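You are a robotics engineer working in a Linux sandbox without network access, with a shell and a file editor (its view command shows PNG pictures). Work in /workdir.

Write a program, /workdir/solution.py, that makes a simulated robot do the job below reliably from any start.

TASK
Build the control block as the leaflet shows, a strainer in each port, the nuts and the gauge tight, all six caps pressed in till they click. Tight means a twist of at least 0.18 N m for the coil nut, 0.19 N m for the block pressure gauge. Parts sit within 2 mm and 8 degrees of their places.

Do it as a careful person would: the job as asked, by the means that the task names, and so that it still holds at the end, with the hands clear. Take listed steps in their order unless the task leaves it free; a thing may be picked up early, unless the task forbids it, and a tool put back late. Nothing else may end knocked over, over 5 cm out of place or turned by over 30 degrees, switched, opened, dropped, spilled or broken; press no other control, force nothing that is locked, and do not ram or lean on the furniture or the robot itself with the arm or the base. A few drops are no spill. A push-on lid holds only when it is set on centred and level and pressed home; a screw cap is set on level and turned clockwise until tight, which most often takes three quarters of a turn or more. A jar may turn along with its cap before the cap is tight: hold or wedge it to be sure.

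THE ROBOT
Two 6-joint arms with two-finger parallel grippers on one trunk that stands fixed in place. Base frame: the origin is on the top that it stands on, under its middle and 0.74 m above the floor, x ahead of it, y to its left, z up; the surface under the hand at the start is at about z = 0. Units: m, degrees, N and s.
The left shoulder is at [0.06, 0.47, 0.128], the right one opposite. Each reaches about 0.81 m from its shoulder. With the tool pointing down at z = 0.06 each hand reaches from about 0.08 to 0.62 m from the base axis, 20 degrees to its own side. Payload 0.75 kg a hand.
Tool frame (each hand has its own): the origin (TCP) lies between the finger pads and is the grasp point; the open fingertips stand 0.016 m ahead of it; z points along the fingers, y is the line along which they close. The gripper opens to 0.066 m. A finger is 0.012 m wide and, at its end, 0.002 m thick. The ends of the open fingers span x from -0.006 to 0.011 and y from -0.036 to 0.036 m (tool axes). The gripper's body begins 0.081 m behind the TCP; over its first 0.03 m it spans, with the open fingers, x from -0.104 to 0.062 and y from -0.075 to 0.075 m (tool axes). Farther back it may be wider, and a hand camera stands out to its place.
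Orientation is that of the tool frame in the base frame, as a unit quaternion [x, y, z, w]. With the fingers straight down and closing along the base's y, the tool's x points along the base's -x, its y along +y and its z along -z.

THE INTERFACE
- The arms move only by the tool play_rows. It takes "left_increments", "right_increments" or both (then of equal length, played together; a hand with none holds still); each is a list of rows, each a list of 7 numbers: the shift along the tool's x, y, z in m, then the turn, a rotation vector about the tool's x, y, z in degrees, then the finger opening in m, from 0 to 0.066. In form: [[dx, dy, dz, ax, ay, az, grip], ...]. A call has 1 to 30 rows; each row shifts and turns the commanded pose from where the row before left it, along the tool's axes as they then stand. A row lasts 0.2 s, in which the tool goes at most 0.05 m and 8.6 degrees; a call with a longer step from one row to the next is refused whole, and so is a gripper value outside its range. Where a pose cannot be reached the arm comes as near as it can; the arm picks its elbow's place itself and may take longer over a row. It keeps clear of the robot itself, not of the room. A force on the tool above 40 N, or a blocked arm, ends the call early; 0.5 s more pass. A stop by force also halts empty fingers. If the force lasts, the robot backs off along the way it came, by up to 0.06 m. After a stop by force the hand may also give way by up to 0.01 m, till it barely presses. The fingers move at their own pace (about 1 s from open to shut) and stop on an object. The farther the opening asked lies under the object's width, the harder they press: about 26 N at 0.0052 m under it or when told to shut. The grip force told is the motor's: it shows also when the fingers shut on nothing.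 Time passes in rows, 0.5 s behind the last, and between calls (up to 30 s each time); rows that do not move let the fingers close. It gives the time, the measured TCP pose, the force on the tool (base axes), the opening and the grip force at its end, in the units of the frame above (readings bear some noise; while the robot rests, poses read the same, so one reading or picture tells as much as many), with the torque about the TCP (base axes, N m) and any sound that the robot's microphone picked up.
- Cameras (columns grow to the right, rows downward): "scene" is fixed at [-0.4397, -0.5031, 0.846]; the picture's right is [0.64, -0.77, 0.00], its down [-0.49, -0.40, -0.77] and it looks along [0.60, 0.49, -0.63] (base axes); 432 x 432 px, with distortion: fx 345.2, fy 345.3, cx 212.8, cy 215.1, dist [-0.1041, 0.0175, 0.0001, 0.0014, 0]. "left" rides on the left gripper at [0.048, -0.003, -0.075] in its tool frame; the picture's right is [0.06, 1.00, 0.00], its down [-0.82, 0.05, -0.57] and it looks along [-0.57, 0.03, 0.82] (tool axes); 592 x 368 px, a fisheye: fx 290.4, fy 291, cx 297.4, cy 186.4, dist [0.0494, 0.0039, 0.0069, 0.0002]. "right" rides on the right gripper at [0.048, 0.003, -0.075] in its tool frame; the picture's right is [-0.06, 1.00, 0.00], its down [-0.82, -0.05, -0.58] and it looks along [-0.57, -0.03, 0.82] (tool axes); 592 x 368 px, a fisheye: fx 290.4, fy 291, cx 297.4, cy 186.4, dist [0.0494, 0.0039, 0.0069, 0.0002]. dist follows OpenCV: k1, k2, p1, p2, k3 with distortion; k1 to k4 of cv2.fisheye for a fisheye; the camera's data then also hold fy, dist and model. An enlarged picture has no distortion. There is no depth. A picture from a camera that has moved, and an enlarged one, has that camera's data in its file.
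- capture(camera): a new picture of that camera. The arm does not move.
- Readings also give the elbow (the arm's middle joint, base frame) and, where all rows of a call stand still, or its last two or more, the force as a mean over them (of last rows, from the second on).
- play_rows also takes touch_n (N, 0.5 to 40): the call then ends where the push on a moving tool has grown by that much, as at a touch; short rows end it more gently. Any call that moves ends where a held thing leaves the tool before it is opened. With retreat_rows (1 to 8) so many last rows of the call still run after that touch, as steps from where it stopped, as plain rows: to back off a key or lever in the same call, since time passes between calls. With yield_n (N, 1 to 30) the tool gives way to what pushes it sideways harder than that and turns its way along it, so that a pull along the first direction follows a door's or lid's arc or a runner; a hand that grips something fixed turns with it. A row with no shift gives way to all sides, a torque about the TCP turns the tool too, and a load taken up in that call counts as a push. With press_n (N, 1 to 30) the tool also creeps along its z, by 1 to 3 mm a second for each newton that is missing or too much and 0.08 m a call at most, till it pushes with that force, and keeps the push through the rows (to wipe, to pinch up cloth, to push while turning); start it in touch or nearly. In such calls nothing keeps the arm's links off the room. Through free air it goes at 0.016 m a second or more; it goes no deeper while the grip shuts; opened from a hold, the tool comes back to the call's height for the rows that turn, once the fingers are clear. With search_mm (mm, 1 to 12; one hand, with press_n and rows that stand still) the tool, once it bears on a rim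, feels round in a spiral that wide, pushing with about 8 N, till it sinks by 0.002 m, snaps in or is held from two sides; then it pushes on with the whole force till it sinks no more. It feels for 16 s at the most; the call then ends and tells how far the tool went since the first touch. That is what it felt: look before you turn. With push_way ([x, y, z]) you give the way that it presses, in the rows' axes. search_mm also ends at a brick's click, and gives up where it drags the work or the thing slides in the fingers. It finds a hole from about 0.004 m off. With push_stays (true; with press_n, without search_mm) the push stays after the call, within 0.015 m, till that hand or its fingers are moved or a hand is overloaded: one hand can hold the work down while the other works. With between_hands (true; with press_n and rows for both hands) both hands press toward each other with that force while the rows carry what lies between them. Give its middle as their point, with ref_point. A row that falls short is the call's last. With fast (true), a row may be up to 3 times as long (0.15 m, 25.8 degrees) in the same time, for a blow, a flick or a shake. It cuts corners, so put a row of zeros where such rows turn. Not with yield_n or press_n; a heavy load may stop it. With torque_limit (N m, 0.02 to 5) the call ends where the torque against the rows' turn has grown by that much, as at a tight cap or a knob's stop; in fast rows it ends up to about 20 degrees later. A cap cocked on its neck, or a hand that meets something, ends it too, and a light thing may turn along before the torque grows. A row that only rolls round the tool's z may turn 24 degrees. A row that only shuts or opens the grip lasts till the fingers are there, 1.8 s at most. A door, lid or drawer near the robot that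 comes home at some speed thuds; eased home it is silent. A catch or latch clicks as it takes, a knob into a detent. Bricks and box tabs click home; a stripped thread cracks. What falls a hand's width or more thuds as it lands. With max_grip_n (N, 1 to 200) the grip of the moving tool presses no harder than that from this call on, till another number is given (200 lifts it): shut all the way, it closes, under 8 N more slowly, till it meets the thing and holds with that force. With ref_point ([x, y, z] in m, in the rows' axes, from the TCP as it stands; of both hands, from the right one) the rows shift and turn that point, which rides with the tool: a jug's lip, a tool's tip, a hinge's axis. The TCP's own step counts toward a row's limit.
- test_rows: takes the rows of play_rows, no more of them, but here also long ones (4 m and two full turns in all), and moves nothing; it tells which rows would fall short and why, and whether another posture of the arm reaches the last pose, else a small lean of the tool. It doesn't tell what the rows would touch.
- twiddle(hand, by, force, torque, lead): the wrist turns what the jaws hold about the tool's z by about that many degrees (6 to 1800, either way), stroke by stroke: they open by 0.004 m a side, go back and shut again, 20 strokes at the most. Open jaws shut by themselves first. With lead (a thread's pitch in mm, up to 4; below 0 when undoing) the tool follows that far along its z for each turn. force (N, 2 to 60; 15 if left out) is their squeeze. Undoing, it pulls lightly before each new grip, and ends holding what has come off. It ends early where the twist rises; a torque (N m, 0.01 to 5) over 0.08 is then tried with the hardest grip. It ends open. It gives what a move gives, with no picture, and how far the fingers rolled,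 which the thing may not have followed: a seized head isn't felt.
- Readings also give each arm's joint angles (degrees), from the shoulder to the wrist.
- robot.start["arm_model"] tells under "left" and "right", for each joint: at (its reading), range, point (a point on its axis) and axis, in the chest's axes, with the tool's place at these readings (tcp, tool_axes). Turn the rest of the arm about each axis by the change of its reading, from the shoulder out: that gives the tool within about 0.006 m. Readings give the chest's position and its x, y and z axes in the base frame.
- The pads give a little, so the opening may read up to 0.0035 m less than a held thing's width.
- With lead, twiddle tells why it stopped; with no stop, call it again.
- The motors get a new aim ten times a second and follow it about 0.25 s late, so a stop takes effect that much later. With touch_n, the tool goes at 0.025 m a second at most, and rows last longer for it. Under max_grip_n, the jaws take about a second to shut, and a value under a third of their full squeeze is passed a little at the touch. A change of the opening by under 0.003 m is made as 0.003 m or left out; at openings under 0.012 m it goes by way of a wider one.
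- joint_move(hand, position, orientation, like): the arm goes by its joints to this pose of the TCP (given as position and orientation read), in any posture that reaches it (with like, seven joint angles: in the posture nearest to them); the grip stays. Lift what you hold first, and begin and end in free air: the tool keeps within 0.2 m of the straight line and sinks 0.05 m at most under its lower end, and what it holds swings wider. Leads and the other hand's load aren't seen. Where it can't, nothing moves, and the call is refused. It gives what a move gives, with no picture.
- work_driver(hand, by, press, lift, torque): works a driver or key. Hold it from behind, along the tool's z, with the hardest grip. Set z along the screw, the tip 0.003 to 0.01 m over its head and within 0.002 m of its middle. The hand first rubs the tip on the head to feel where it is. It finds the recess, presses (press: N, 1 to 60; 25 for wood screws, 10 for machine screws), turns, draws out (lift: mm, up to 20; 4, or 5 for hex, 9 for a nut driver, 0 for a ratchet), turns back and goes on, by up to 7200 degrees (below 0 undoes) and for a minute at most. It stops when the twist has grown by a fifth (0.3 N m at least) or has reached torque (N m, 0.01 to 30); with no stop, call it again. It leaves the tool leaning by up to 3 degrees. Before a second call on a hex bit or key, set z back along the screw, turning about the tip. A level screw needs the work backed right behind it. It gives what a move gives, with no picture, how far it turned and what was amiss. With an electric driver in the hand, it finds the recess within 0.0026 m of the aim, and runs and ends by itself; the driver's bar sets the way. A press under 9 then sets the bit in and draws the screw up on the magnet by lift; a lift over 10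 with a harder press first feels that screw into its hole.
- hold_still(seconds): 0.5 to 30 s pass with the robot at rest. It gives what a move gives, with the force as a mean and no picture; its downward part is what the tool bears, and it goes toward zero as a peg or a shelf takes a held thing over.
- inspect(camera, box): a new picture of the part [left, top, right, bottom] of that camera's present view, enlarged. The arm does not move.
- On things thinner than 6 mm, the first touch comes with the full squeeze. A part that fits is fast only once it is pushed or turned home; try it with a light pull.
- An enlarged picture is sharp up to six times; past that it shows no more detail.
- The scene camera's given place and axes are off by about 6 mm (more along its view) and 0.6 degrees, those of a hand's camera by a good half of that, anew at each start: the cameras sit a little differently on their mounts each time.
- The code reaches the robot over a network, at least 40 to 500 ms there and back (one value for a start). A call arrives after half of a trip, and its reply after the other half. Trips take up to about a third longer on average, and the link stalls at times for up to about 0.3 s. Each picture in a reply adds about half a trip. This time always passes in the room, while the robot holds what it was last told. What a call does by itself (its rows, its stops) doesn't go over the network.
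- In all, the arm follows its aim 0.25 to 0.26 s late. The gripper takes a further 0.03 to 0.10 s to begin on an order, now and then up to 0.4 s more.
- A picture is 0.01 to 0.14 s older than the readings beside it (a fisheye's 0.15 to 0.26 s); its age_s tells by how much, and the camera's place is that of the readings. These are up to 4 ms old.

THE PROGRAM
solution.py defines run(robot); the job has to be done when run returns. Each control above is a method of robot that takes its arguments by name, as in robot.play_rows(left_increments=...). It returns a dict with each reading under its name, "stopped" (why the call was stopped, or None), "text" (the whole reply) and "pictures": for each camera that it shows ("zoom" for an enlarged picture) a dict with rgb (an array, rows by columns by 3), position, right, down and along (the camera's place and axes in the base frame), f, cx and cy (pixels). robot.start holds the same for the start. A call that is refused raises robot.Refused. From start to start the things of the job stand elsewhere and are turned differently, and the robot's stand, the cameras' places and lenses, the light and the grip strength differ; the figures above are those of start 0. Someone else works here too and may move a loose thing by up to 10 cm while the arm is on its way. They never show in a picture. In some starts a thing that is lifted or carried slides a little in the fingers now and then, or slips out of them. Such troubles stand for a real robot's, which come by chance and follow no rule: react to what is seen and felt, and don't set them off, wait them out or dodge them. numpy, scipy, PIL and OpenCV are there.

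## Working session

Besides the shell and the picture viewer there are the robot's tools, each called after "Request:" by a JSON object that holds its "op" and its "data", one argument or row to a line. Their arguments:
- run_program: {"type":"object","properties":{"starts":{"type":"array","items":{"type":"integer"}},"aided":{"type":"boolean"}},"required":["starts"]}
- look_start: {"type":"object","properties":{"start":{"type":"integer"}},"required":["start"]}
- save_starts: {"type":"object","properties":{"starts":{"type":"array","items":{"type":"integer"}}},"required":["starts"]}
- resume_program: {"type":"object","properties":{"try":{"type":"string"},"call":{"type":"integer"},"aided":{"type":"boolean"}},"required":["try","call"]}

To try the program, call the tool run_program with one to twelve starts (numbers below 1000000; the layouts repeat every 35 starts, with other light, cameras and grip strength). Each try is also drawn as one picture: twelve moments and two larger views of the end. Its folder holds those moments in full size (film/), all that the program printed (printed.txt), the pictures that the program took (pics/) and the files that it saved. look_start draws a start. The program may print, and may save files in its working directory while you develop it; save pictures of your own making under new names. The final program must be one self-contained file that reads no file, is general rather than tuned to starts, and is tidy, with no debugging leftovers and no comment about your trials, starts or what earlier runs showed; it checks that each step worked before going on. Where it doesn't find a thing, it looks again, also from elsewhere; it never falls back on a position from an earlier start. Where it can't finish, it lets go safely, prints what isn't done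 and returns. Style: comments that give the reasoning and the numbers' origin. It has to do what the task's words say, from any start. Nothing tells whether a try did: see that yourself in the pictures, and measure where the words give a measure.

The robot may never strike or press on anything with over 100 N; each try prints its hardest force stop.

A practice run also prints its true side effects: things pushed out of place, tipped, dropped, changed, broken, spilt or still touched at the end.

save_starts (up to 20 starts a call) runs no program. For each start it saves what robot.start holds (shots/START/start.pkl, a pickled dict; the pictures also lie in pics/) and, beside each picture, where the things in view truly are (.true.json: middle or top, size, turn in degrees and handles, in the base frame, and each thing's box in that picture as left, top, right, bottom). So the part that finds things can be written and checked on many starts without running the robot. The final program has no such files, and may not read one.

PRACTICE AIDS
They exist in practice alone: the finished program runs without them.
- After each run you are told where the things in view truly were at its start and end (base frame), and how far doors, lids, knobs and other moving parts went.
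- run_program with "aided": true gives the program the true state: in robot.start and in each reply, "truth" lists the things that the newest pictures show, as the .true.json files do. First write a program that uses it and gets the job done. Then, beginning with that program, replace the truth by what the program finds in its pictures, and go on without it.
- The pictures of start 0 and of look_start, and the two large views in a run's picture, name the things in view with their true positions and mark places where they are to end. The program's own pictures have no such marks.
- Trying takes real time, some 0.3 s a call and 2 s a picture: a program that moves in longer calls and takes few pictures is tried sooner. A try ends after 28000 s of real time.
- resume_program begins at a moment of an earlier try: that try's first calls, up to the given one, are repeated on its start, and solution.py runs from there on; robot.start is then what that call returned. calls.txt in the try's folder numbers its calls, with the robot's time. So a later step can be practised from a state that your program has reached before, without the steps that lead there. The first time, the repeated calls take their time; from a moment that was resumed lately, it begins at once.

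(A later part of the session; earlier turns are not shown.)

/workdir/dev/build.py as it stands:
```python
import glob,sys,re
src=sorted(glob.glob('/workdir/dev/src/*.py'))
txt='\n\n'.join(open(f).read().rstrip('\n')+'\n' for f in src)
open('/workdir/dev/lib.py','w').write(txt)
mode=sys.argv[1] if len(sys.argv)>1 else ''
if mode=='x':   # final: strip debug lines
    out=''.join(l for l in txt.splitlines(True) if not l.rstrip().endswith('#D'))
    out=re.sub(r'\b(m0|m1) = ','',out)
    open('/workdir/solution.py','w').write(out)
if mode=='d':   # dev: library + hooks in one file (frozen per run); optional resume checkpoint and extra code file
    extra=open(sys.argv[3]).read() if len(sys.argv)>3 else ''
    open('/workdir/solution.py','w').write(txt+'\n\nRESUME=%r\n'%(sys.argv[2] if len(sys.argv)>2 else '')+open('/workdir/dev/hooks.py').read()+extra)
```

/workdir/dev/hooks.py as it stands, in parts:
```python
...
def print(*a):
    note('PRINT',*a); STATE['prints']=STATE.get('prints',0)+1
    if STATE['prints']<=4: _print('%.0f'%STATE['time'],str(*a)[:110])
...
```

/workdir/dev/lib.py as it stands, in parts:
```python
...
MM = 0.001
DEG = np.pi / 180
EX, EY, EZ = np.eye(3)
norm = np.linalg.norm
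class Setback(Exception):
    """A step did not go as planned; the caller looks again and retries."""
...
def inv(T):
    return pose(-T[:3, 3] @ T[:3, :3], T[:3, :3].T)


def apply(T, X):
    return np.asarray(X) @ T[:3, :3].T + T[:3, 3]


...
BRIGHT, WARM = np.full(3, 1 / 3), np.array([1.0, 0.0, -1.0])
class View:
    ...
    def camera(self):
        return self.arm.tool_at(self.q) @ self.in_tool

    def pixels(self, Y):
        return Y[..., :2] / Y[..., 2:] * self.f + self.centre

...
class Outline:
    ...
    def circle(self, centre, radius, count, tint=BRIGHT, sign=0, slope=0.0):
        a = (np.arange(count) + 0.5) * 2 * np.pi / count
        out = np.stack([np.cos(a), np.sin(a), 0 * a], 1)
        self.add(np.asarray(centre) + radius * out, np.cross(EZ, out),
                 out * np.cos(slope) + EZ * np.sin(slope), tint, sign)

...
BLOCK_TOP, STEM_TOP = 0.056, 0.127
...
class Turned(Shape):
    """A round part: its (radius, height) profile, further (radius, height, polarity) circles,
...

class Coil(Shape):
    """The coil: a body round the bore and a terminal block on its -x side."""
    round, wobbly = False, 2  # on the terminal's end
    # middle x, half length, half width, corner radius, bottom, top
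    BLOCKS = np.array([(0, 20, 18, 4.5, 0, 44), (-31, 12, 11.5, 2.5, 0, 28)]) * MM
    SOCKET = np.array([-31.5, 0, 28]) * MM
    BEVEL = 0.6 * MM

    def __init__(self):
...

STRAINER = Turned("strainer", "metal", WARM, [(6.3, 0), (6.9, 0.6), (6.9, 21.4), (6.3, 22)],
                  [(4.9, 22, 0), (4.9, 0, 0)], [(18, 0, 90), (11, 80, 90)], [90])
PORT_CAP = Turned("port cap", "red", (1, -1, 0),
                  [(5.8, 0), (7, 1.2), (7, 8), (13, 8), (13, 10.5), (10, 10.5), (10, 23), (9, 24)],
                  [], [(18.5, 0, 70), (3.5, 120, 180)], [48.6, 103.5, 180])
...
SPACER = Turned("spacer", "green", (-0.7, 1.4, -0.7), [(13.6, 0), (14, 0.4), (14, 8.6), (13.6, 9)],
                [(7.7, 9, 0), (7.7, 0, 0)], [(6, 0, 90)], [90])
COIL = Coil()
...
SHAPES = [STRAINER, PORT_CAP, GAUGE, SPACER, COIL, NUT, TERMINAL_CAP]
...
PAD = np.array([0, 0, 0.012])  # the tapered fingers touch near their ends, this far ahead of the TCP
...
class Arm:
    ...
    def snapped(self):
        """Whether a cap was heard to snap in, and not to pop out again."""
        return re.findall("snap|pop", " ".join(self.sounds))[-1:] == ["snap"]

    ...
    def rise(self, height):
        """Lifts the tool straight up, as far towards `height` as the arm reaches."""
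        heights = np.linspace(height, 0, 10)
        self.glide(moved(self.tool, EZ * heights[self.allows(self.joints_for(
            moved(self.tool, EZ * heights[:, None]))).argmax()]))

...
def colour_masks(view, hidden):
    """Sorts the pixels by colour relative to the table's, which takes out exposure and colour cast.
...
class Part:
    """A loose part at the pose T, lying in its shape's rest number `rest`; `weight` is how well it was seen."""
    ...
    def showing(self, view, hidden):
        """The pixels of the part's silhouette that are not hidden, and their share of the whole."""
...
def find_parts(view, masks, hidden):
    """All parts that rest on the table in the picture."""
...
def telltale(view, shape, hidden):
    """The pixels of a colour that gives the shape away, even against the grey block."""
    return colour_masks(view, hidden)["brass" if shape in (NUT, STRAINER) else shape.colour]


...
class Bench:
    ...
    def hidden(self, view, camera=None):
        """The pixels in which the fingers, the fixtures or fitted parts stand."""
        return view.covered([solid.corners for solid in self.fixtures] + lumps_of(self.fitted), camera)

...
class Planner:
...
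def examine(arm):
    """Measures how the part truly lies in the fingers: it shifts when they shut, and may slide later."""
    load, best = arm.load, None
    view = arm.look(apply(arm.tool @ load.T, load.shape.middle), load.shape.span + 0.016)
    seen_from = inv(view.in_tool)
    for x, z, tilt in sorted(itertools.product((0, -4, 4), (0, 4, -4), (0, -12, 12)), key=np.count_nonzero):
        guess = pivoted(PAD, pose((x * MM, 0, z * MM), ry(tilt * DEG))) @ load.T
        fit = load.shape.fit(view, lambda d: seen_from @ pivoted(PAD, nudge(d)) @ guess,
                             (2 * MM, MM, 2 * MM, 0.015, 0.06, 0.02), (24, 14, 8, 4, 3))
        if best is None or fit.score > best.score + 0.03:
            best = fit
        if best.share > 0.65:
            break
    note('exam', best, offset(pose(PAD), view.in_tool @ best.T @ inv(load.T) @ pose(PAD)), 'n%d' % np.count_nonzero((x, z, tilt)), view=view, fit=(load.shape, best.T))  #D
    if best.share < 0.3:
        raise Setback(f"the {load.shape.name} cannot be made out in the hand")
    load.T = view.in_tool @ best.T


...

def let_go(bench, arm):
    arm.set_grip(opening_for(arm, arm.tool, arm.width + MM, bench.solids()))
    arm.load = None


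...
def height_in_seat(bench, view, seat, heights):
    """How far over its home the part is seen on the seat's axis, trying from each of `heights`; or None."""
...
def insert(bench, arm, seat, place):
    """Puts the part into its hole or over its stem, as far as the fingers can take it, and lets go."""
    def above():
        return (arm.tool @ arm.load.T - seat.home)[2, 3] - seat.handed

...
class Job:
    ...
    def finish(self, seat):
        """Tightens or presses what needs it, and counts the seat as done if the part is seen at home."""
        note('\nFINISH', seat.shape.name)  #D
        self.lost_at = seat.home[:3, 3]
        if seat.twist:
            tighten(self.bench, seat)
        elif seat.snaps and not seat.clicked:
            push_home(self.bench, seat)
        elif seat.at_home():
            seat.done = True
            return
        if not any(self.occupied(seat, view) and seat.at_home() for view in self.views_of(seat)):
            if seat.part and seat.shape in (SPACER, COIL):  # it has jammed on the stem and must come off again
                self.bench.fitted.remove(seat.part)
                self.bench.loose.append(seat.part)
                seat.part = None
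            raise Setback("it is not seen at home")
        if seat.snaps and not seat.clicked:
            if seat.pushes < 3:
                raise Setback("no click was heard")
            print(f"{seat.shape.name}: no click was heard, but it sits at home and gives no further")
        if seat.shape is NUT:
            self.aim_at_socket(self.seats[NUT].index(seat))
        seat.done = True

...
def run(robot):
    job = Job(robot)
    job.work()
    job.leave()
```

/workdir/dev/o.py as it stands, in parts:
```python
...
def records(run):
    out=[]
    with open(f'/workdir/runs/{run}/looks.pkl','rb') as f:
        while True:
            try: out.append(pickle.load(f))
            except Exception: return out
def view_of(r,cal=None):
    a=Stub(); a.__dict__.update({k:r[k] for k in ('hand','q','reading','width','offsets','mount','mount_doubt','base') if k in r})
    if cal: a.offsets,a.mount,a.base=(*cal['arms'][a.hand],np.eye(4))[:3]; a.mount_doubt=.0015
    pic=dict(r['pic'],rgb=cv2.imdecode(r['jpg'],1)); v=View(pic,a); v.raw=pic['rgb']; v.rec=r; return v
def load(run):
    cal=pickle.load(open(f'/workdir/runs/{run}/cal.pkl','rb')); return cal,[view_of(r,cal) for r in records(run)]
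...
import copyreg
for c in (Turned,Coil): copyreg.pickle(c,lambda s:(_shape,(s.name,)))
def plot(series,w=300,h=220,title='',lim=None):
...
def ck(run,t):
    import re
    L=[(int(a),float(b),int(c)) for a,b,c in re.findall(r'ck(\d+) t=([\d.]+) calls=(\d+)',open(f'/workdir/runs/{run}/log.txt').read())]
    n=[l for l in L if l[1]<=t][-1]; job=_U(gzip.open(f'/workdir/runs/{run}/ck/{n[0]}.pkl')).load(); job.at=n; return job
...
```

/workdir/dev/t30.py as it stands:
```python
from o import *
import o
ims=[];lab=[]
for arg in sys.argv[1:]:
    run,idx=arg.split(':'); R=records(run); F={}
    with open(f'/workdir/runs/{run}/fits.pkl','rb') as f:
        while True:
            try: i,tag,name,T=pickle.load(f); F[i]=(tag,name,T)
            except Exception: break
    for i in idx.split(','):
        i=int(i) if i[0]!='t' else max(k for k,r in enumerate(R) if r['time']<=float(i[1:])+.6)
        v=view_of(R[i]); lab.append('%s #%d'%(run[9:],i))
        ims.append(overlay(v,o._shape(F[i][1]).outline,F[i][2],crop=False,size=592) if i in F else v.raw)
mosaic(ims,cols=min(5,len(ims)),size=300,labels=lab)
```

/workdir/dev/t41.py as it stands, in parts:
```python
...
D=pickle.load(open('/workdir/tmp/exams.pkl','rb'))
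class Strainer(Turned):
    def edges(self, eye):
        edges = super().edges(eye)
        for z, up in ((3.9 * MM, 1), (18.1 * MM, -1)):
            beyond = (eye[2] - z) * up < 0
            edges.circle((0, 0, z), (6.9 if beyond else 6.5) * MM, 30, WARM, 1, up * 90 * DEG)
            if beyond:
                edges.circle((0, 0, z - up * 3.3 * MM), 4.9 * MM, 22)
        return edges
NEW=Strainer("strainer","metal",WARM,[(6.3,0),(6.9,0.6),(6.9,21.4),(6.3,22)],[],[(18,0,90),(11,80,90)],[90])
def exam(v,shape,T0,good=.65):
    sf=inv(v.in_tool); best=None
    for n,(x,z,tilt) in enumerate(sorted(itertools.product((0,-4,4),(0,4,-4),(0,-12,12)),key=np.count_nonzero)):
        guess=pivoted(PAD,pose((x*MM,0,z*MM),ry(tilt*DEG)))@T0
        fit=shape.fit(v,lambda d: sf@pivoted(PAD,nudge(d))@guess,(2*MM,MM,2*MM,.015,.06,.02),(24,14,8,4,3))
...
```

```bash
cd /workdir; cp dev/lib.py dev/lib_v4.py; python3 - <<'E'
import sys; sys.path.insert(0,'dev'); from ed import sub
sub('25','''class Coil(Shape):''','''class Strainer(Turned):
    """The strainer: a grey mesh between two brass rings that are a little stouter."""

    def edges(self, eye):
        edges = super().edges(eye)
        for z, inward in ((3.9 * MM, 1), (18.1 * MM, -1)):
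            near = (eye[2] - z) * inward < 0  # the nearer ring hides some mesh, the mesh some of the other ring
            edges.circle((0, 0, z), (6.9 if near else 6.5) * MM, 30, WARM, 1, inward * 90 * DEG)
            if near:
                edges.circle((0, 0, z - inward * 3.3 * MM), 4.9 * MM, 22)
        return edges


class Coil(Shape):''')
sub('25','''STRAINER = Turned("strainer", "metal", WARM, [(6.3, 0), (6.9, 0.6), (6.9, 21.4), (6.3, 22)],
                  [(4.9, 22, 0), (4.9, 0, 0)], [(18, 0, 90), (11, 80, 90)], [90])''','''STRAINER = Strainer("strainer", "metal", WARM, [(6.3, 0), (6.9, 0.6), (6.9, 21.4), (6.3, 22)],
                    [], [(18, 0, 90), (11, 80, 90)], [90])''')
sub('80','''    seen_from = inv(view.in_tool)
    for x, z''','''    view.hidden = np.zeros_like(view.fingers)  # the camera looks in between the fingers
    seen_from = inv(view.in_tool)
    for x, z''')
sub('80','if best.share > 0.65:','if best.share > 0.58:')
E
sed -i 's/for c in (Turned,Coil)/for c in (Turned,Coil,Strainer)/' dev/o.py; python3 dev/build.py; cat dev/t36.py; cat dev/t35.py
```

```text
from o import *
from multiprocessing import Pool
import re
G={}
def note(tag,best,off,view=None,fit=None): G['r']=best,off
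lib.note=note
def one(s):
    run=f'023_start{s}'; out=[]
    for i,r in enumerate(records(run)):
        if r['by'] not in('view_of','insert') : continue
        job=ck(run,r['time']+2.5); v=view_of(r); b=job.bench
        cur=[sh for sh,S in job.seats.items() if not all(x.done for x in S)][:2]
        for sh in cur:
            if sh is not cur[0] and sh in (COIL,NUT,TERMINAL_CAP,PORT_CAP) and not any(x.part for x in job.seats[cur[0]]): continue
            for n,seat in enumerate(job.seats[sh]):
                Y=apply(inv(v.camera),seat.home[:3,3]+EZ*sh.high[2]); uv=v.pixels(Y)
                if Y[2]<.05 or Y[2]>.22 or uv.min()<40 or uv.max()>552: continue
                T=height_in_seat(b,v,seat,sorted({0,seat.handed,min(seat.mouth,seat.handed+5*MM)})); best,off=G['r']
                p=Part(sh,v.camera@best.T); px,_=p.showing(v,v.hidden); col=telltale(v,sh,v.hidden)[px].mean() if px.any() else 0
                out.append((s,i,sh.name,seat.part is not None,best.count,best.share,col))
    return out
if __name__=='__main__':
    R=sum(Pool(2).map(one,[0,1,3,4,5,6,7]),[]); pickle.dump(R,open('../tmp/t36.pkl','wb'))
    for sh in SHAPES:
        for full in (True,False):
            X=np.array([r[4:] for r in R if r[2]==sh.name and r[3]==full and r[4]>=8])
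            if len(X): print('%-13s %5s n%3d share'%(sh.name,full,len(X)),np.percentile(X[:,1],[0,10,50,90,100]),'colour',np.percentile(X[:,2],[0,10,50,90,100]))
from t34 import *
from multiprocessing import Pool
def one(ev):
    b,shape,point,V,tr=setup(ev)
    if tr is None or norm(np.array(tr['centre'])-point)>.09: return None
    c=np.array(tr['centre']); blobs=[]
    for v in V:
        v.hidden=b.hiding(v,shape,c); seen=apply(inv(v.camera),c)
        off={bl:norm(bl.centre-v.pixels(seen))*seen[2]/v.f for bl in stray_blobs(v,shape,v.hidden,seen[2])}
        blobs+=sorted((bl for bl in off if off[bl]<shape.span+.005),key=off.get)[:1]
    p=len(blobs)>1 and explain_perched(blobs,shape,c[2])
    return '%s %4d %-12s n%d truth %s tilt %3d '%(ev[0][9:],ev[4],shape.name,len(blobs),np.round(c*1e3),tr['tilt'])+('w%.2f err %s tilt %.0f'%(p.weight,np.round((p.middle-c)*1e3,1),angle_between(p.T[:3,2],EZ)/DEG) if p else 'none')
if __name__=='__main__':
    lib.note=lambda *a,**k:None
    print('\n'.join(r for r in Pool(2).map(one,[e for e in events() if e[2] in ('coil','spacer','terminal cap','port cap') or e[4]%3==0],chunksize=6) if r))
```

```bash
cd /workdir/dev; cat > t42.py <<'E'
# strainer: old and new model in seat checks and table detection
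from o import *
from multiprocessing import Pool
G={}
def note(tag,*a,**k): G[tag]=a
lib.note=note
OLD=Turned("strainer","metal",WARM,[(6.3,0),(6.9,.6),(6.9,21.4),(6.3,22)],[(4.9,22,0),(4.9,0,0)],[(18,0,90)],[90])
def use(old):
    STRAINER.__dict__.pop('edges',None)
    if old: STRAINER.edges=OLD.edges
def one(run):
    out=[];det=[]; R=records(run)
    T=[t for r in R[:36] for t in (r['truth'] or []) if t['name']=='port strainer']; C=np.unique([t['centre'] for t in T],axis=0)
    t0=min(r['time'] for r in R if r['by']=='pick')
    for i,r in enumerate(R):
        if r['time']<t0+.5 and r['by'] in ('scan','pick') and i%2:
            job=ck(run,t0); v=view_of(r,dict(arms={a.hand:(a.offsets,a.mount,a.base) for a in job.bench.arms})); b=job.bench
            hid=b.hidden(v); m=colour_masks(v,hid)
            m={k:x*(k in('metal','brass','table')) for k,x in m.items()}
            for old in (1,0):
                use(old)
                for p in find_parts(v,m,hid):
                    if p.shape is STRAINER: det.append((old,p.weight,p.rest,norm(C-p.middle,axis=1).min()*1e3))
        if r['by'] not in('views_of','insert') : continue
        job=ck(run,r['time']+2.5); v=view_of(r); b=job.bench
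        if any(s.part for s in job.seats[PORT_CAP]): break
        for n,seat in enumerate(job.seats[STRAINER]):
            Y=apply(inv(v.camera),seat.home[:3,3]+EZ*.022); uv=v.pixels(Y)
            if Y[2]<.05 or Y[2]>.22 or uv.min()<40 or uv.max()>552: continue
            for old in (1,0):
                use(old); height_in_seat(b,v,seat,sorted({0,seat.handed,min(seat.mouth,seat.handed+5*MM)})); best,off=G['seat']
                out.append((old,seat.part is not None,best.count,best.share,off[2]*1e3,norm(off[:2])*1e3))
    return out,det
if __name__=='__main__':
    R=Pool(2).map(one,[r.split('/')[-1] for r in sorted(glob.glob('/workdir/runs/027_*'))])
    S=np.array(sum([r[0] for r in R],[]),float); D=np.array(sum([r[1] for r in R],[]),float)
    for old in (1,0):
        for full in (1,0):
            X=S[(S[:,0]==old)&(S[:,1]==full)]; print('old' if old else 'new',full,len(X),'share',np.percentile(X[:,3],[0,10,50,90,100]),'z',np.percentile(X[:,4],[0,10,50,90,100]),'count',np.percentile(X[:,2],[0,50]))
        X=D[D[:,0]==old]; print('  det',len(X),'true',(X[:,3]<5).sum(),'upright',(X[X[:,3]<5,2]==0).sum(),'weight',np.percentile(X[X[:,3]<5,1],[0,10,50,90]),'false w',X[X[:,3]>=5,1])
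E
time python3 t42.py
```

```text
old 1 37 share [0.58 0.62 0.7  0.74 0.84] z [-0.82 -0.42  0.07  0.88  1.95] count [21. 28.]
old 0 13 share [0.05 0.05 0.07 0.23 0.27] z [-1.13 -0.81 -0.01 13.39 17.23] count [2. 6.]
  det 71 true 47 upright 47 weight [0.75 1.12 1.89 4.33] false w [1.81 1.54 1.86 1.25 1.21 4.49 1.85 0.47 1.68 0.35 0.95 0.3  0.3  1.78 1.79 2.81 3.65 1.91 1.92 1.88 4.17 1.78 0.4  0.07]
new 1 37 share [0.64 0.69 0.74 0.81 0.89] z [-0.58 -0.4   0.12  0.69  2.01] count [27. 30.]
new 0 13 share [0.05 0.05 0.06 0.27 0.27] z [-1.41 -0.46  0.19 17.99 19.29] count [2. 7.]
  det 68 true 46 upright 46 weight [0.82 1.15 1.85 4.46] false w [1.62 1.43 1.67 1.2  4.46 1.78 0.34 1.59 0.3  1.02 1.65 1.7  2.92 3.75 1.88 1.71 1.84 4.33 1.69 1.8  0.33 0.55]
real	0m21.291s
user	0m40.430s
sys	0m0.716s
```

```bash
cd /workdir; show(){ echo "== $1"; grep -v "REFUSED\|out of reach\| aim\|  ck" runs/027_start$1/log.txt | grep -v '^$' | awk -v a=$2 -v b=$3 '$1>=a && $1<=b' | cut -c1-150; }; show 12 625 672; show 13 315 352; show 18 670 730; show 2 1405 1432; show 10 990 1010
```

```text
== 12
 626 hold [-0.2 0.3 -0.5] 1 idle0.10 w47.4
 628 nip [0.37, 0.43] [1.0 -0.1 -2.9] 
 635 seat#65 210/0.89 [-0.1 0.4 1.0 0.0 -0.0 -0.0]
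 635 PICK spacer 0 left [144.5 295.5 4.5] rest0 lean0 w28 e2
 644 confirm#66 123/0.89 [0.4 0.0 -0.5 0.0 -0.0 0.0] new
 652 grasp [-0.2 -0.0 -0.2] 1 [-0.2 0.2 -0.2] 1 w0.0/28.0
 652 PRINT spacer: the fingers did not shut on the spacer as they should
 656 PICK spacer 0 left [237.6 283.8 4.5] rest0 lean0 w28 e2
 663 confirm#67 124/0.90 [0.0 0.7 -0.4 -0.0 -0.0 0.0] new
 670 grasp [0.0 0.1 -0.5] 1 [-0.4 0.6 0.1] 1 w26.6/28.0
 672 exam#68 81/0.88 [0.1 0.0 -0.3 0.1 0.1 -0.0] n0
 672 TO seat [345.4 165.1] lean0
== 13
 317 seat#53 110/0.85 [0.3 0.6 -0.4 0.0 0.0 0.0]
 317 FINISH port cap
 317 PICK port cap 1 left [378.6 4.4 12.0] rest0 lean0 w20 e1
 327 confirm#54 101/0.78 [2.0 2.2 -1.3 -0.0 -0.0 -0.0] new
 334 grasp [-0.2 -0.1 -0.1] 1 [0.2 -0.5 0.8] 1 w24.3/20.0
 334 PRINT port cap: the fingers did not shut on the port cap as they should
 337 PICK port cap 0 left [380.2 6.8 12.0] rest0 lean0 w20 e2
 341 confirm#55 114/0.88 [1.1 -0.8 -1.3 0.0 0.0 0.0] new
 347 grasp [0.2 -0.7 1.4] 1 [-0.3 0.6 -0.7] 1 w18.5/20.0
 350 exam#56 45/0.69 [0.6 -0.3 -2.9 0.5 0.1 0.0] n0
 350 TO seat [229.9 82.3] lean1
== 18
 672 lower [0.2 0.0 -0.9] 2 0.2°
 674 peck [-0.3 0.3 -0.6] [0.0 -0.0 -3.3] [0.2 -0.4 -6.0]
 677 down [-0.0 -0.3 -1.0] -1.0
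 681 seat#72 89/0.80 [0.1 -0.3 -0.9 -0.0 -0.0 0.0]
 681 FINISH spacer
 681 PICK spacer 0 left [437.3 212.6 4.5] rest0 lean0 w28 e2
 685 confirm#73 128/0.92 [-1.0 2.0 -0.9 0.0 -0.0 0.0] new
 691 grasp [-0.5 -0.4 0.0] 1 [0.3 0.1 0.0] 1 w0.0/28.0
 691 PRINT spacer: the fingers did not shut on the spacer as they should
 694 PICK spacer 0 left [436.5 214.8 4.5] rest0 lean0 w28 e2
 699 PRINT spacer: the spacer is not as it was seen before
 702 PICK spacer 0 left [260.4 247.1 4.5] rest0 lean0 w28 e2
 708 confirm#76 125/0.91 [-0.9 1.4 -0.1 0.0 -0.0 0.0] new
 713 grasp [0.2 -0.4 -0.2] 1 [0.2 0.4 -0.1] 1 w26.9/28.0
 716 exam#77 75/0.80 [-0.0 0.8 -0.6 -0.0 0.0 -0.0] n0
 716 TO seat [339.3 118.3] lean0
 724 exam#78 67/0.72 [0.9 -1.6 0.2 -0.2 -0.1 0.0] n0
 727 lower [0.0 -0.1 0.0] 1 0.1°
 728 peck [0.0 -0.3 -0.5] [0.4 0.6 -4.4]
== 2
1405 exam#113 52/0.83 [-1.5 -0.7 -3.1 -0.1 0.1 0.1] n0
1405 TO seat [315.0 163.0] lean20
1412 exam#114 45/0.75 [1.0 0.9 -0.5 -0.1 -0.1 0.0] n0
1416 lower [-0.1 0.6 -0.1] 2 0.2°
1418 peck [-0.8 -0.3 -0.2] [-0.3 -0.0 -4.2]
1419 down [0.1 -0.0 0.1] 0.1
1421 push 10 [0.3 0.3 -0.3] [-0.0, -0.0, 0.1, 0.2, -0.1, -0.1] [1.5, -2.7, 13.8] 
1422 !! heard: snap
1422 push 16 [0.1 0.4 -0.9] [-0.0, 0.1, 0.1, 0.2, -0.0, -0.1] [2.3, -4.4, 18.9] ['heard: snap']
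1428 !! stopped in row 4 (left): the held thing left the tool
1428 PRINT terminal cap: stopped in row 4 (left hand): the held thing left the tool; the commanded pose is now the measured one
== 10
 990 exam#103 56/0.64 [-0.4 -1.2 0.3 -0.6 0.9 -0.2] n3
 996 lower [0.3 -0.2 -1.9] 3 0.2°
 997 peck [-0.4 0.0 1.6] [-0.1 -0.3 -4.0]
 999 down [-0.2 -0.3 5.1] 0.1
1001 seat#104 86/0.64 [0.1 0.0 6.5 -0.0 -0.0 -0.0]
1001 PRINT nut: it is not seen in its place
1007 seat#105 85/0.62 [-0.8 1.0 5.9 -0.0 0.0 -0.0]
1007 FINISH nut
```

```bash
cd /workdir; grep -v "REFUSED\|out of reach\| aim\|  ck" runs/027_start12/log.txt | grep -v '^$' | awk '/PICK terminal/{f=1} f' | grep -v "exam\|confirm\|grasp\|lower\|rested\|PICK" | cut -c1-170; ls runs/027_start12 runs/027_start12/film | head -40
```

```text
1446 TO rest0 [190.0 0.0] lean45
1492 TO seat [314.1 100.4] lean20
1508 peck [-0.6 0.1 -0.8] [-0.3 0.5 -5.2]
1510 down [-0.2 0.6 -0.0] -0.0
1512 !! heard: snap
1512 push 10 [0.0 -0.4 -1.0] [0.0, 0.1, 0.0, -0.1, -0.2, 0.0] [0.5, -1.1, 11.3] ['heard: snap']
1518 seat#116 96/0.95 [0.1 -0.2 -0.5 0.0 -0.0 0.0]
1518 FINISH terminal cap
1548 TO rest0 [190.0 -160.0] lean45
1580 TO seat [314.9 34.9] lean20
1597 peck [-0.3 -0.8 -2.0] [-0.3 -0.8 -2.1] [-0.4 0.2 -7.6]
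1599 down [-0.3 0.3 0.2] 0.2
1601 push 10 [-0.1 -0.1 -0.3] [0.0, -0.0, 0.1, 0.0, -0.1, 0.1] [-1.5, -6.2, 9.4] 
1603 !! heard: snap
1603 push 16 [0.4 0.2 -1.2] [-0.0, 0.0, 0.2, -0.1, -0.3, 0.1] [3.4, 7.7, 18.2] ['heard: snap']
1608 seat#124 89/0.88 [-0.3 1.0 -0.9 0.0 -0.0 0.0]
1608 FINISH terminal cap
1630 TO rest0 [190.0 -80.0] lean50
1668 TO seat [314.4 165.4] lean20
1678 peck [-0.1 0.4 -0.4] [0.1 0.5 -4.2]
1679 down [0.4 0.1 0.2] 0.2
1681 push 10 [-0.1 0.1 -0.2] [-0.0, 0.0, 0.0, -0.0, 0.0, -0.1] [0.1, 0.4, 14.7] 
1682 push 16 [-0.1 0.2 -0.4] [0.0, 0.0, 0.1, 0.0, -0.0, -0.1] [2.5, -4.6, 20.4] 
1684 push 22 [-0.3 0.4 -0.5] [-0.0, -0.0, 0.1, 0.0, -0.0, -0.1] [3.4, -5.7, 27.0] 
1688 !! heard: snap
1691 seat#132 91/0.90 [-0.2 -0.0 0.3 -0.0 0.0 0.0]
1691 FINISH terminal cap
runs/027_start12:
calls.txt
ck
film
film.png
fits.pkl
log.txt
looks.pkl
pics
printed.txt
rec.pkl
solution.py

runs/027_start12/film:
00_0s.png
01_43s.png
02_102s.png
03_151s.png
04_280s.png
05_387s.png
06_596s.png
07_824s.png
08_1018s.png
09_1192s.png
10_1475s.png
11_1695s.png
```

```bash
cd /workdir/dev; cat > t43.py <<'E'
from o import *
from multiprocessing import Pool
G={}
def note(tag,*a,**k): G[tag]=a
lib.note=note
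def one(run):
    out=[]; F={}
    with open(f'/workdir/runs/{run}/fits.pkl','rb') as f:
        while True:
            try: i,tag,name,T=pickle.load(f); F[i]=(tag,name,T)
            except Exception: break
    for i,r in enumerate(records(run)):
        if i in F and F[i][0]=='seat':
            v=view_of(r); sh=[s for s in SHAPES if s.name==F[i][1]][0]
            px=Part(sh,v.camera@F[i][2]).showing(v,v.hidden)[0]
            rgb=v.rgb.astype(np.float32)+8; few=rgb[::4,::4][v.hidden[::4,::4]==0]; R,g,b=few.T
            few=few[(b>1.2*R)&(b>g)&(g>70)&(g*g>.87*R*b)]
            out.append((run[9:],i,sh.name,telltale(v,sh,v.hidden)[px].mean(),len(few),np.median(few,0) if len(few) else None))
    return out
if __name__=='__main__':
    R=sum(Pool(2).map(one,[r.split('/')[-1] for r in sorted(glob.glob('/workdir/runs/027_*'))]),[])
    for sh in SHAPES:
        X=sorted([r for r in R if r[2]==sh.name],key=lambda r:r[3]); print(sh.name,len(X),np.percentile([r[3] for r in X],[0,10,50,90]),[(r[0],r[1],round(r[3],2),r[4]) for r in X[:5]])
    print([r for r in R if r[0]=='10' and r[1] in (104,105)])
E
python3 t43.py; python3 t30.py 027_start10:104,105
```

```text
strainer 50 [0.   0.   0.21 0.26] [('19', 45, np.float64(0.0), 2286), ('19', 46, np.float64(0.0), 3484), ('19', 109, np.float64(0.0), 2137), ('19', 110, np.float64(0.0), 3666), ('17', 42, np.float64(0.0), 1886)]
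port cap 36 [0.99 0.99 0.99 1.  ] [('10', 60, np.float64(0.99), 3524), ('15', 63, np.float64(0.99), 3708), ('2', 56, np.float64(0.99), 2188), ('15', 57, np.float64(0.99), 3524), ('8', 53, np.float64(0.99), 1910)]
gauge 24 [0.98 0.98 0.99 0.99] [('18', 67, np.float64(0.98), 6942), ('12', 64, np.float64(0.98), 7077), ('13', 66, np.float64(0.98), 6535), ('11', 65, np.float64(0.98), 7559), ('2', 64, np.float64(0.98), 6389)]
spacer 36 [0.5  0.55 0.58 0.62] [('13', 79, np.float64(0.5), 2444), ('8', 79, np.float64(0.51), 2986), ('2', 77, np.float64(0.51), 3181), ('11', 70, np.float64(0.55), 201), ('19', 167, np.float64(0.55), 2458)]
coil 74 [0.   0.48 0.53 0.82] [('11', 90, np.float64(0.0), 6255), ('11', 89, np.float64(0.01), 4612), ('18', 101, np.float64(0.47), 7436), ('8', 97, np.float64(0.47), 7674), ('11', 114, np.float64(0.47), 6435)]
nut 74 [0.09 0.81 0.83 0.92] [('10', 104, np.float64(0.09), 3280), ('19', 228, np.float64(0.8), 4391), ('10', 99, np.float64(0.81), 4675), ('19', 229, np.float64(0.81), 6303), ('19', 217, np.float64(0.81), 6407)]
terminal cap 40 [0.92 0.96 0.97 1.  ] [('13', 133, np.float64(0.92), 49), ('17', 133, np.float64(0.95), 43), ('15', 138, np.float64(0.95), 39), ('11', 150, np.float64(0.96), 33), ('18', 121, np.float64(0.96), 597)]
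[('10', 104, 'nut', np.float64(0.08862891617921784), 3280, array([105., 116., 140.], dtype=float32)), ('10', 105, 'nut', np.float64(0.8308681250204979), 6127, array([157., 191., 221.], dtype=float32))]
```

View /workdir/tmp/a.png

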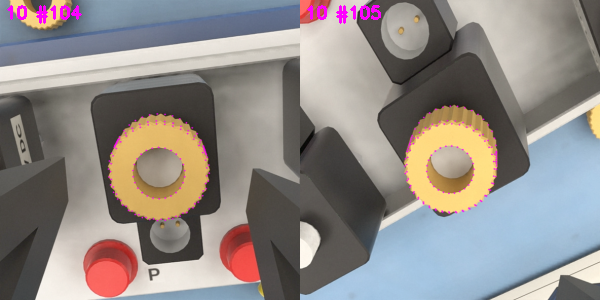

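```bash
cd /workdir; python3 - <<'E'
import sys; sys.path.insert(0,'dev'); from ed import sub
sub('80','''    let_go(bench, arm)
    arm.rise(max(0.035, STEM_TOP + 0.012 - apply(arm.tool, PAD)[2]) if seat.on_stem else 0.035)
    seat.clicked = arm.snapped()  # a cap that the grip held askew snaps only once it is let go
''','''    if above() > 5.5 * MM and not seat.on_stem:  # let go there, it would topple
        raise Setback(f"the {seat.shape.name} does not go down far enough")
    try:
        let_go(bench, arm)
        arm.rise(max(0.035, STEM_TOP + 0.012 - apply(arm.tool, PAD)[2]) if seat.on_stem else 0.035)
    finally:
        seat.clicked = arm.snapped()  # a cap that the grip held askew snaps only once it is let go
''')
sub('90','''            if seat.part and seat.shape in (SPACER, COIL):  # it has jammed''','''            seat.clicked = False
            if seat.part and seat.shape in (SPACER, COIL):  # it has jammed''')
E
grep -h "PRINT.*left the tool" runs/02[3-7]_*/log.txt | awk '{print $3,$4}' | sed 's/ stopped//' | sort | uniq -c; grep -l "left the tool" runs/02[3-7]_*/log.txt | tr '\n' ' '; echo; grep -h "PRINT.*slid" runs/02[3-7]_*/log.txt | awk '{print $3,$4}' | sort | uniq -c; for s in 11 14 16 19; do grep -v "REFUSED\|out of reach\| aim\|  ck" runs/027_start$s/log.txt | grep -v '^$' | grep -B4 -A2 "PRINT.*left the tool" | grep -v '!!' | cut -c1-120; done
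```

```text
      8 coil:
      1 gauge:
      1 nut:
      1 terminal cap:
runs/023_start0/log.txt runs/023_start9/log.txt runs/026_start11/log.txt runs/026_start14/log.txt runs/027_start11/log.txt runs/027_start14/log.txt runs/027_start16/log.txt runs/027_start19/log.txt runs/027_start2/log.txt 
      4 coil: the
      1 gauge: the
      1 nut: the
      3 port cap:
     13 strainer: the
 780 grasp [-0.4 0.8 -0.5] 1 [-0.3 -0.6 -0.2] 1 w39.7/40.0
 782 exam#88 116/0.72 [0.3 0.4 -1.8 -0.5 -0.1 -0.1] n0
 782 TO seat [344.3 30.7] lean10
 785 PRINT coil: stopped in row 5 (left hand): the held thing left the tool; the commanded pose is now the measured one
 792 seat#89 17/0.07 [0.2 0.4 0.9 0.0 0.0 -2.1]
 795 seat#90 23/0.11 [0.1 -0.9 1.6 0.0 0.0 3.1]
 446 PICK gauge 0 right [534.2 -339.5 25.3] rest0 lean0 w49 e0
 453 confirm#63 216/0.92 [0.3 0.8 1.0 -0.0 -0.0 -0.0] new
 461 grasp [-0.4 0.7 0.1] 1 [0.1 -0.8 -0.9] 1 w47.2/48.6
 464 PRINT gauge: stopped in row 7 (right hand): the held thing left the tool; the commanded pose is now the measured on
 469 PICK gauge 0 right [531.9 -339.1 25.3] rest0 lean0 w49 e0
 473 confirm#65 219/0.92 [-1.8 -1.3 1.0 -0.0 -0.0 -0.0] new
 776 grasp [0.4 0.3 0.1] 1 [0.8 0.1 0.2] 1 w39.5/40.0
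 779 exam#89 116/0.79 [-0.1 0.3 -1.2 0.0 0.0 0.1] n0
 779 TO seat [344.6 -61.0] lean10
 782 PRINT coil: stopped in row 6 (right hand): the held thing left the tool; the commanded pose is now the measured one
 799 study coil [255.2 272.4 20.0]
 802 PICK coil 2 left [247.4 298.0 18.0] rest4 lean40 w44 e20
1261 PICK coil 1 left [307.2 249.9 22.0] rest0 lean10 w40 e0
1266 confirm#172 176/0.85 [1.0 1.5 0.2 0.0 0.0 -0.5] new
1276 grasp [0.6 -0.4 0.2] 2 [0.1 0.0 0.6] 1 w39.8/40.0
1279 PRINT coil: stopped in row 8 (left hand): the held thing left the tool; the commanded pose is now the measured one
1285 PICK coil 0 left [224.3 448.8 22.0] rest0 lean10 w40 e1
1290 confirm#174 180/0.85 [-0.0 0.4 0.2 0.0 0.0 -0.0] new
--
1388 grasp [0.2 -0.1 0.7] 2 [-0.1 -0.3 0.2] 2 w43.7/44.0
1390 exam#183 63/0.61 [0.1 -1.0 -0.0 0.0 0.5 -0.3] n3
1390 TO rest1 [154.4 144.4] lean46
1396 PRINT coil: stopped in row 5 (left hand): the held thing left the tool; the commanded pose is now the measured one
1406 study coil [227.8 147.9 19.4]
1410 PICK coil 1 left [224.0 148.6 18.0] rest5 lean10 w44 e25
--
1505 grasp [-0.8 -0.6 -0.8] 1 [-0.2 -0.1 -0.4] 1 w35.6/36.0
1508 exam#196 154/0.81 [1.2 0.6 -0.6 0.4 0.2 -0.0] n0
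1508 TO rest0 [161.9 -171.9] lean50
1513 PRINT coil: stopped in row 7 (right hand): the held thing left the tool; the commanded pose is now the measured one
1519 study coil [191.4 -44.9 19.4]
1539 perched [190.8 -36.2 29.4] 0.78 [190.5 -33.7 22.1] 0.65
```

```bash
cd /workdir; python3 dev/build.py d; python3 dev/lint.py solution.py
```

```text
(no output)
```

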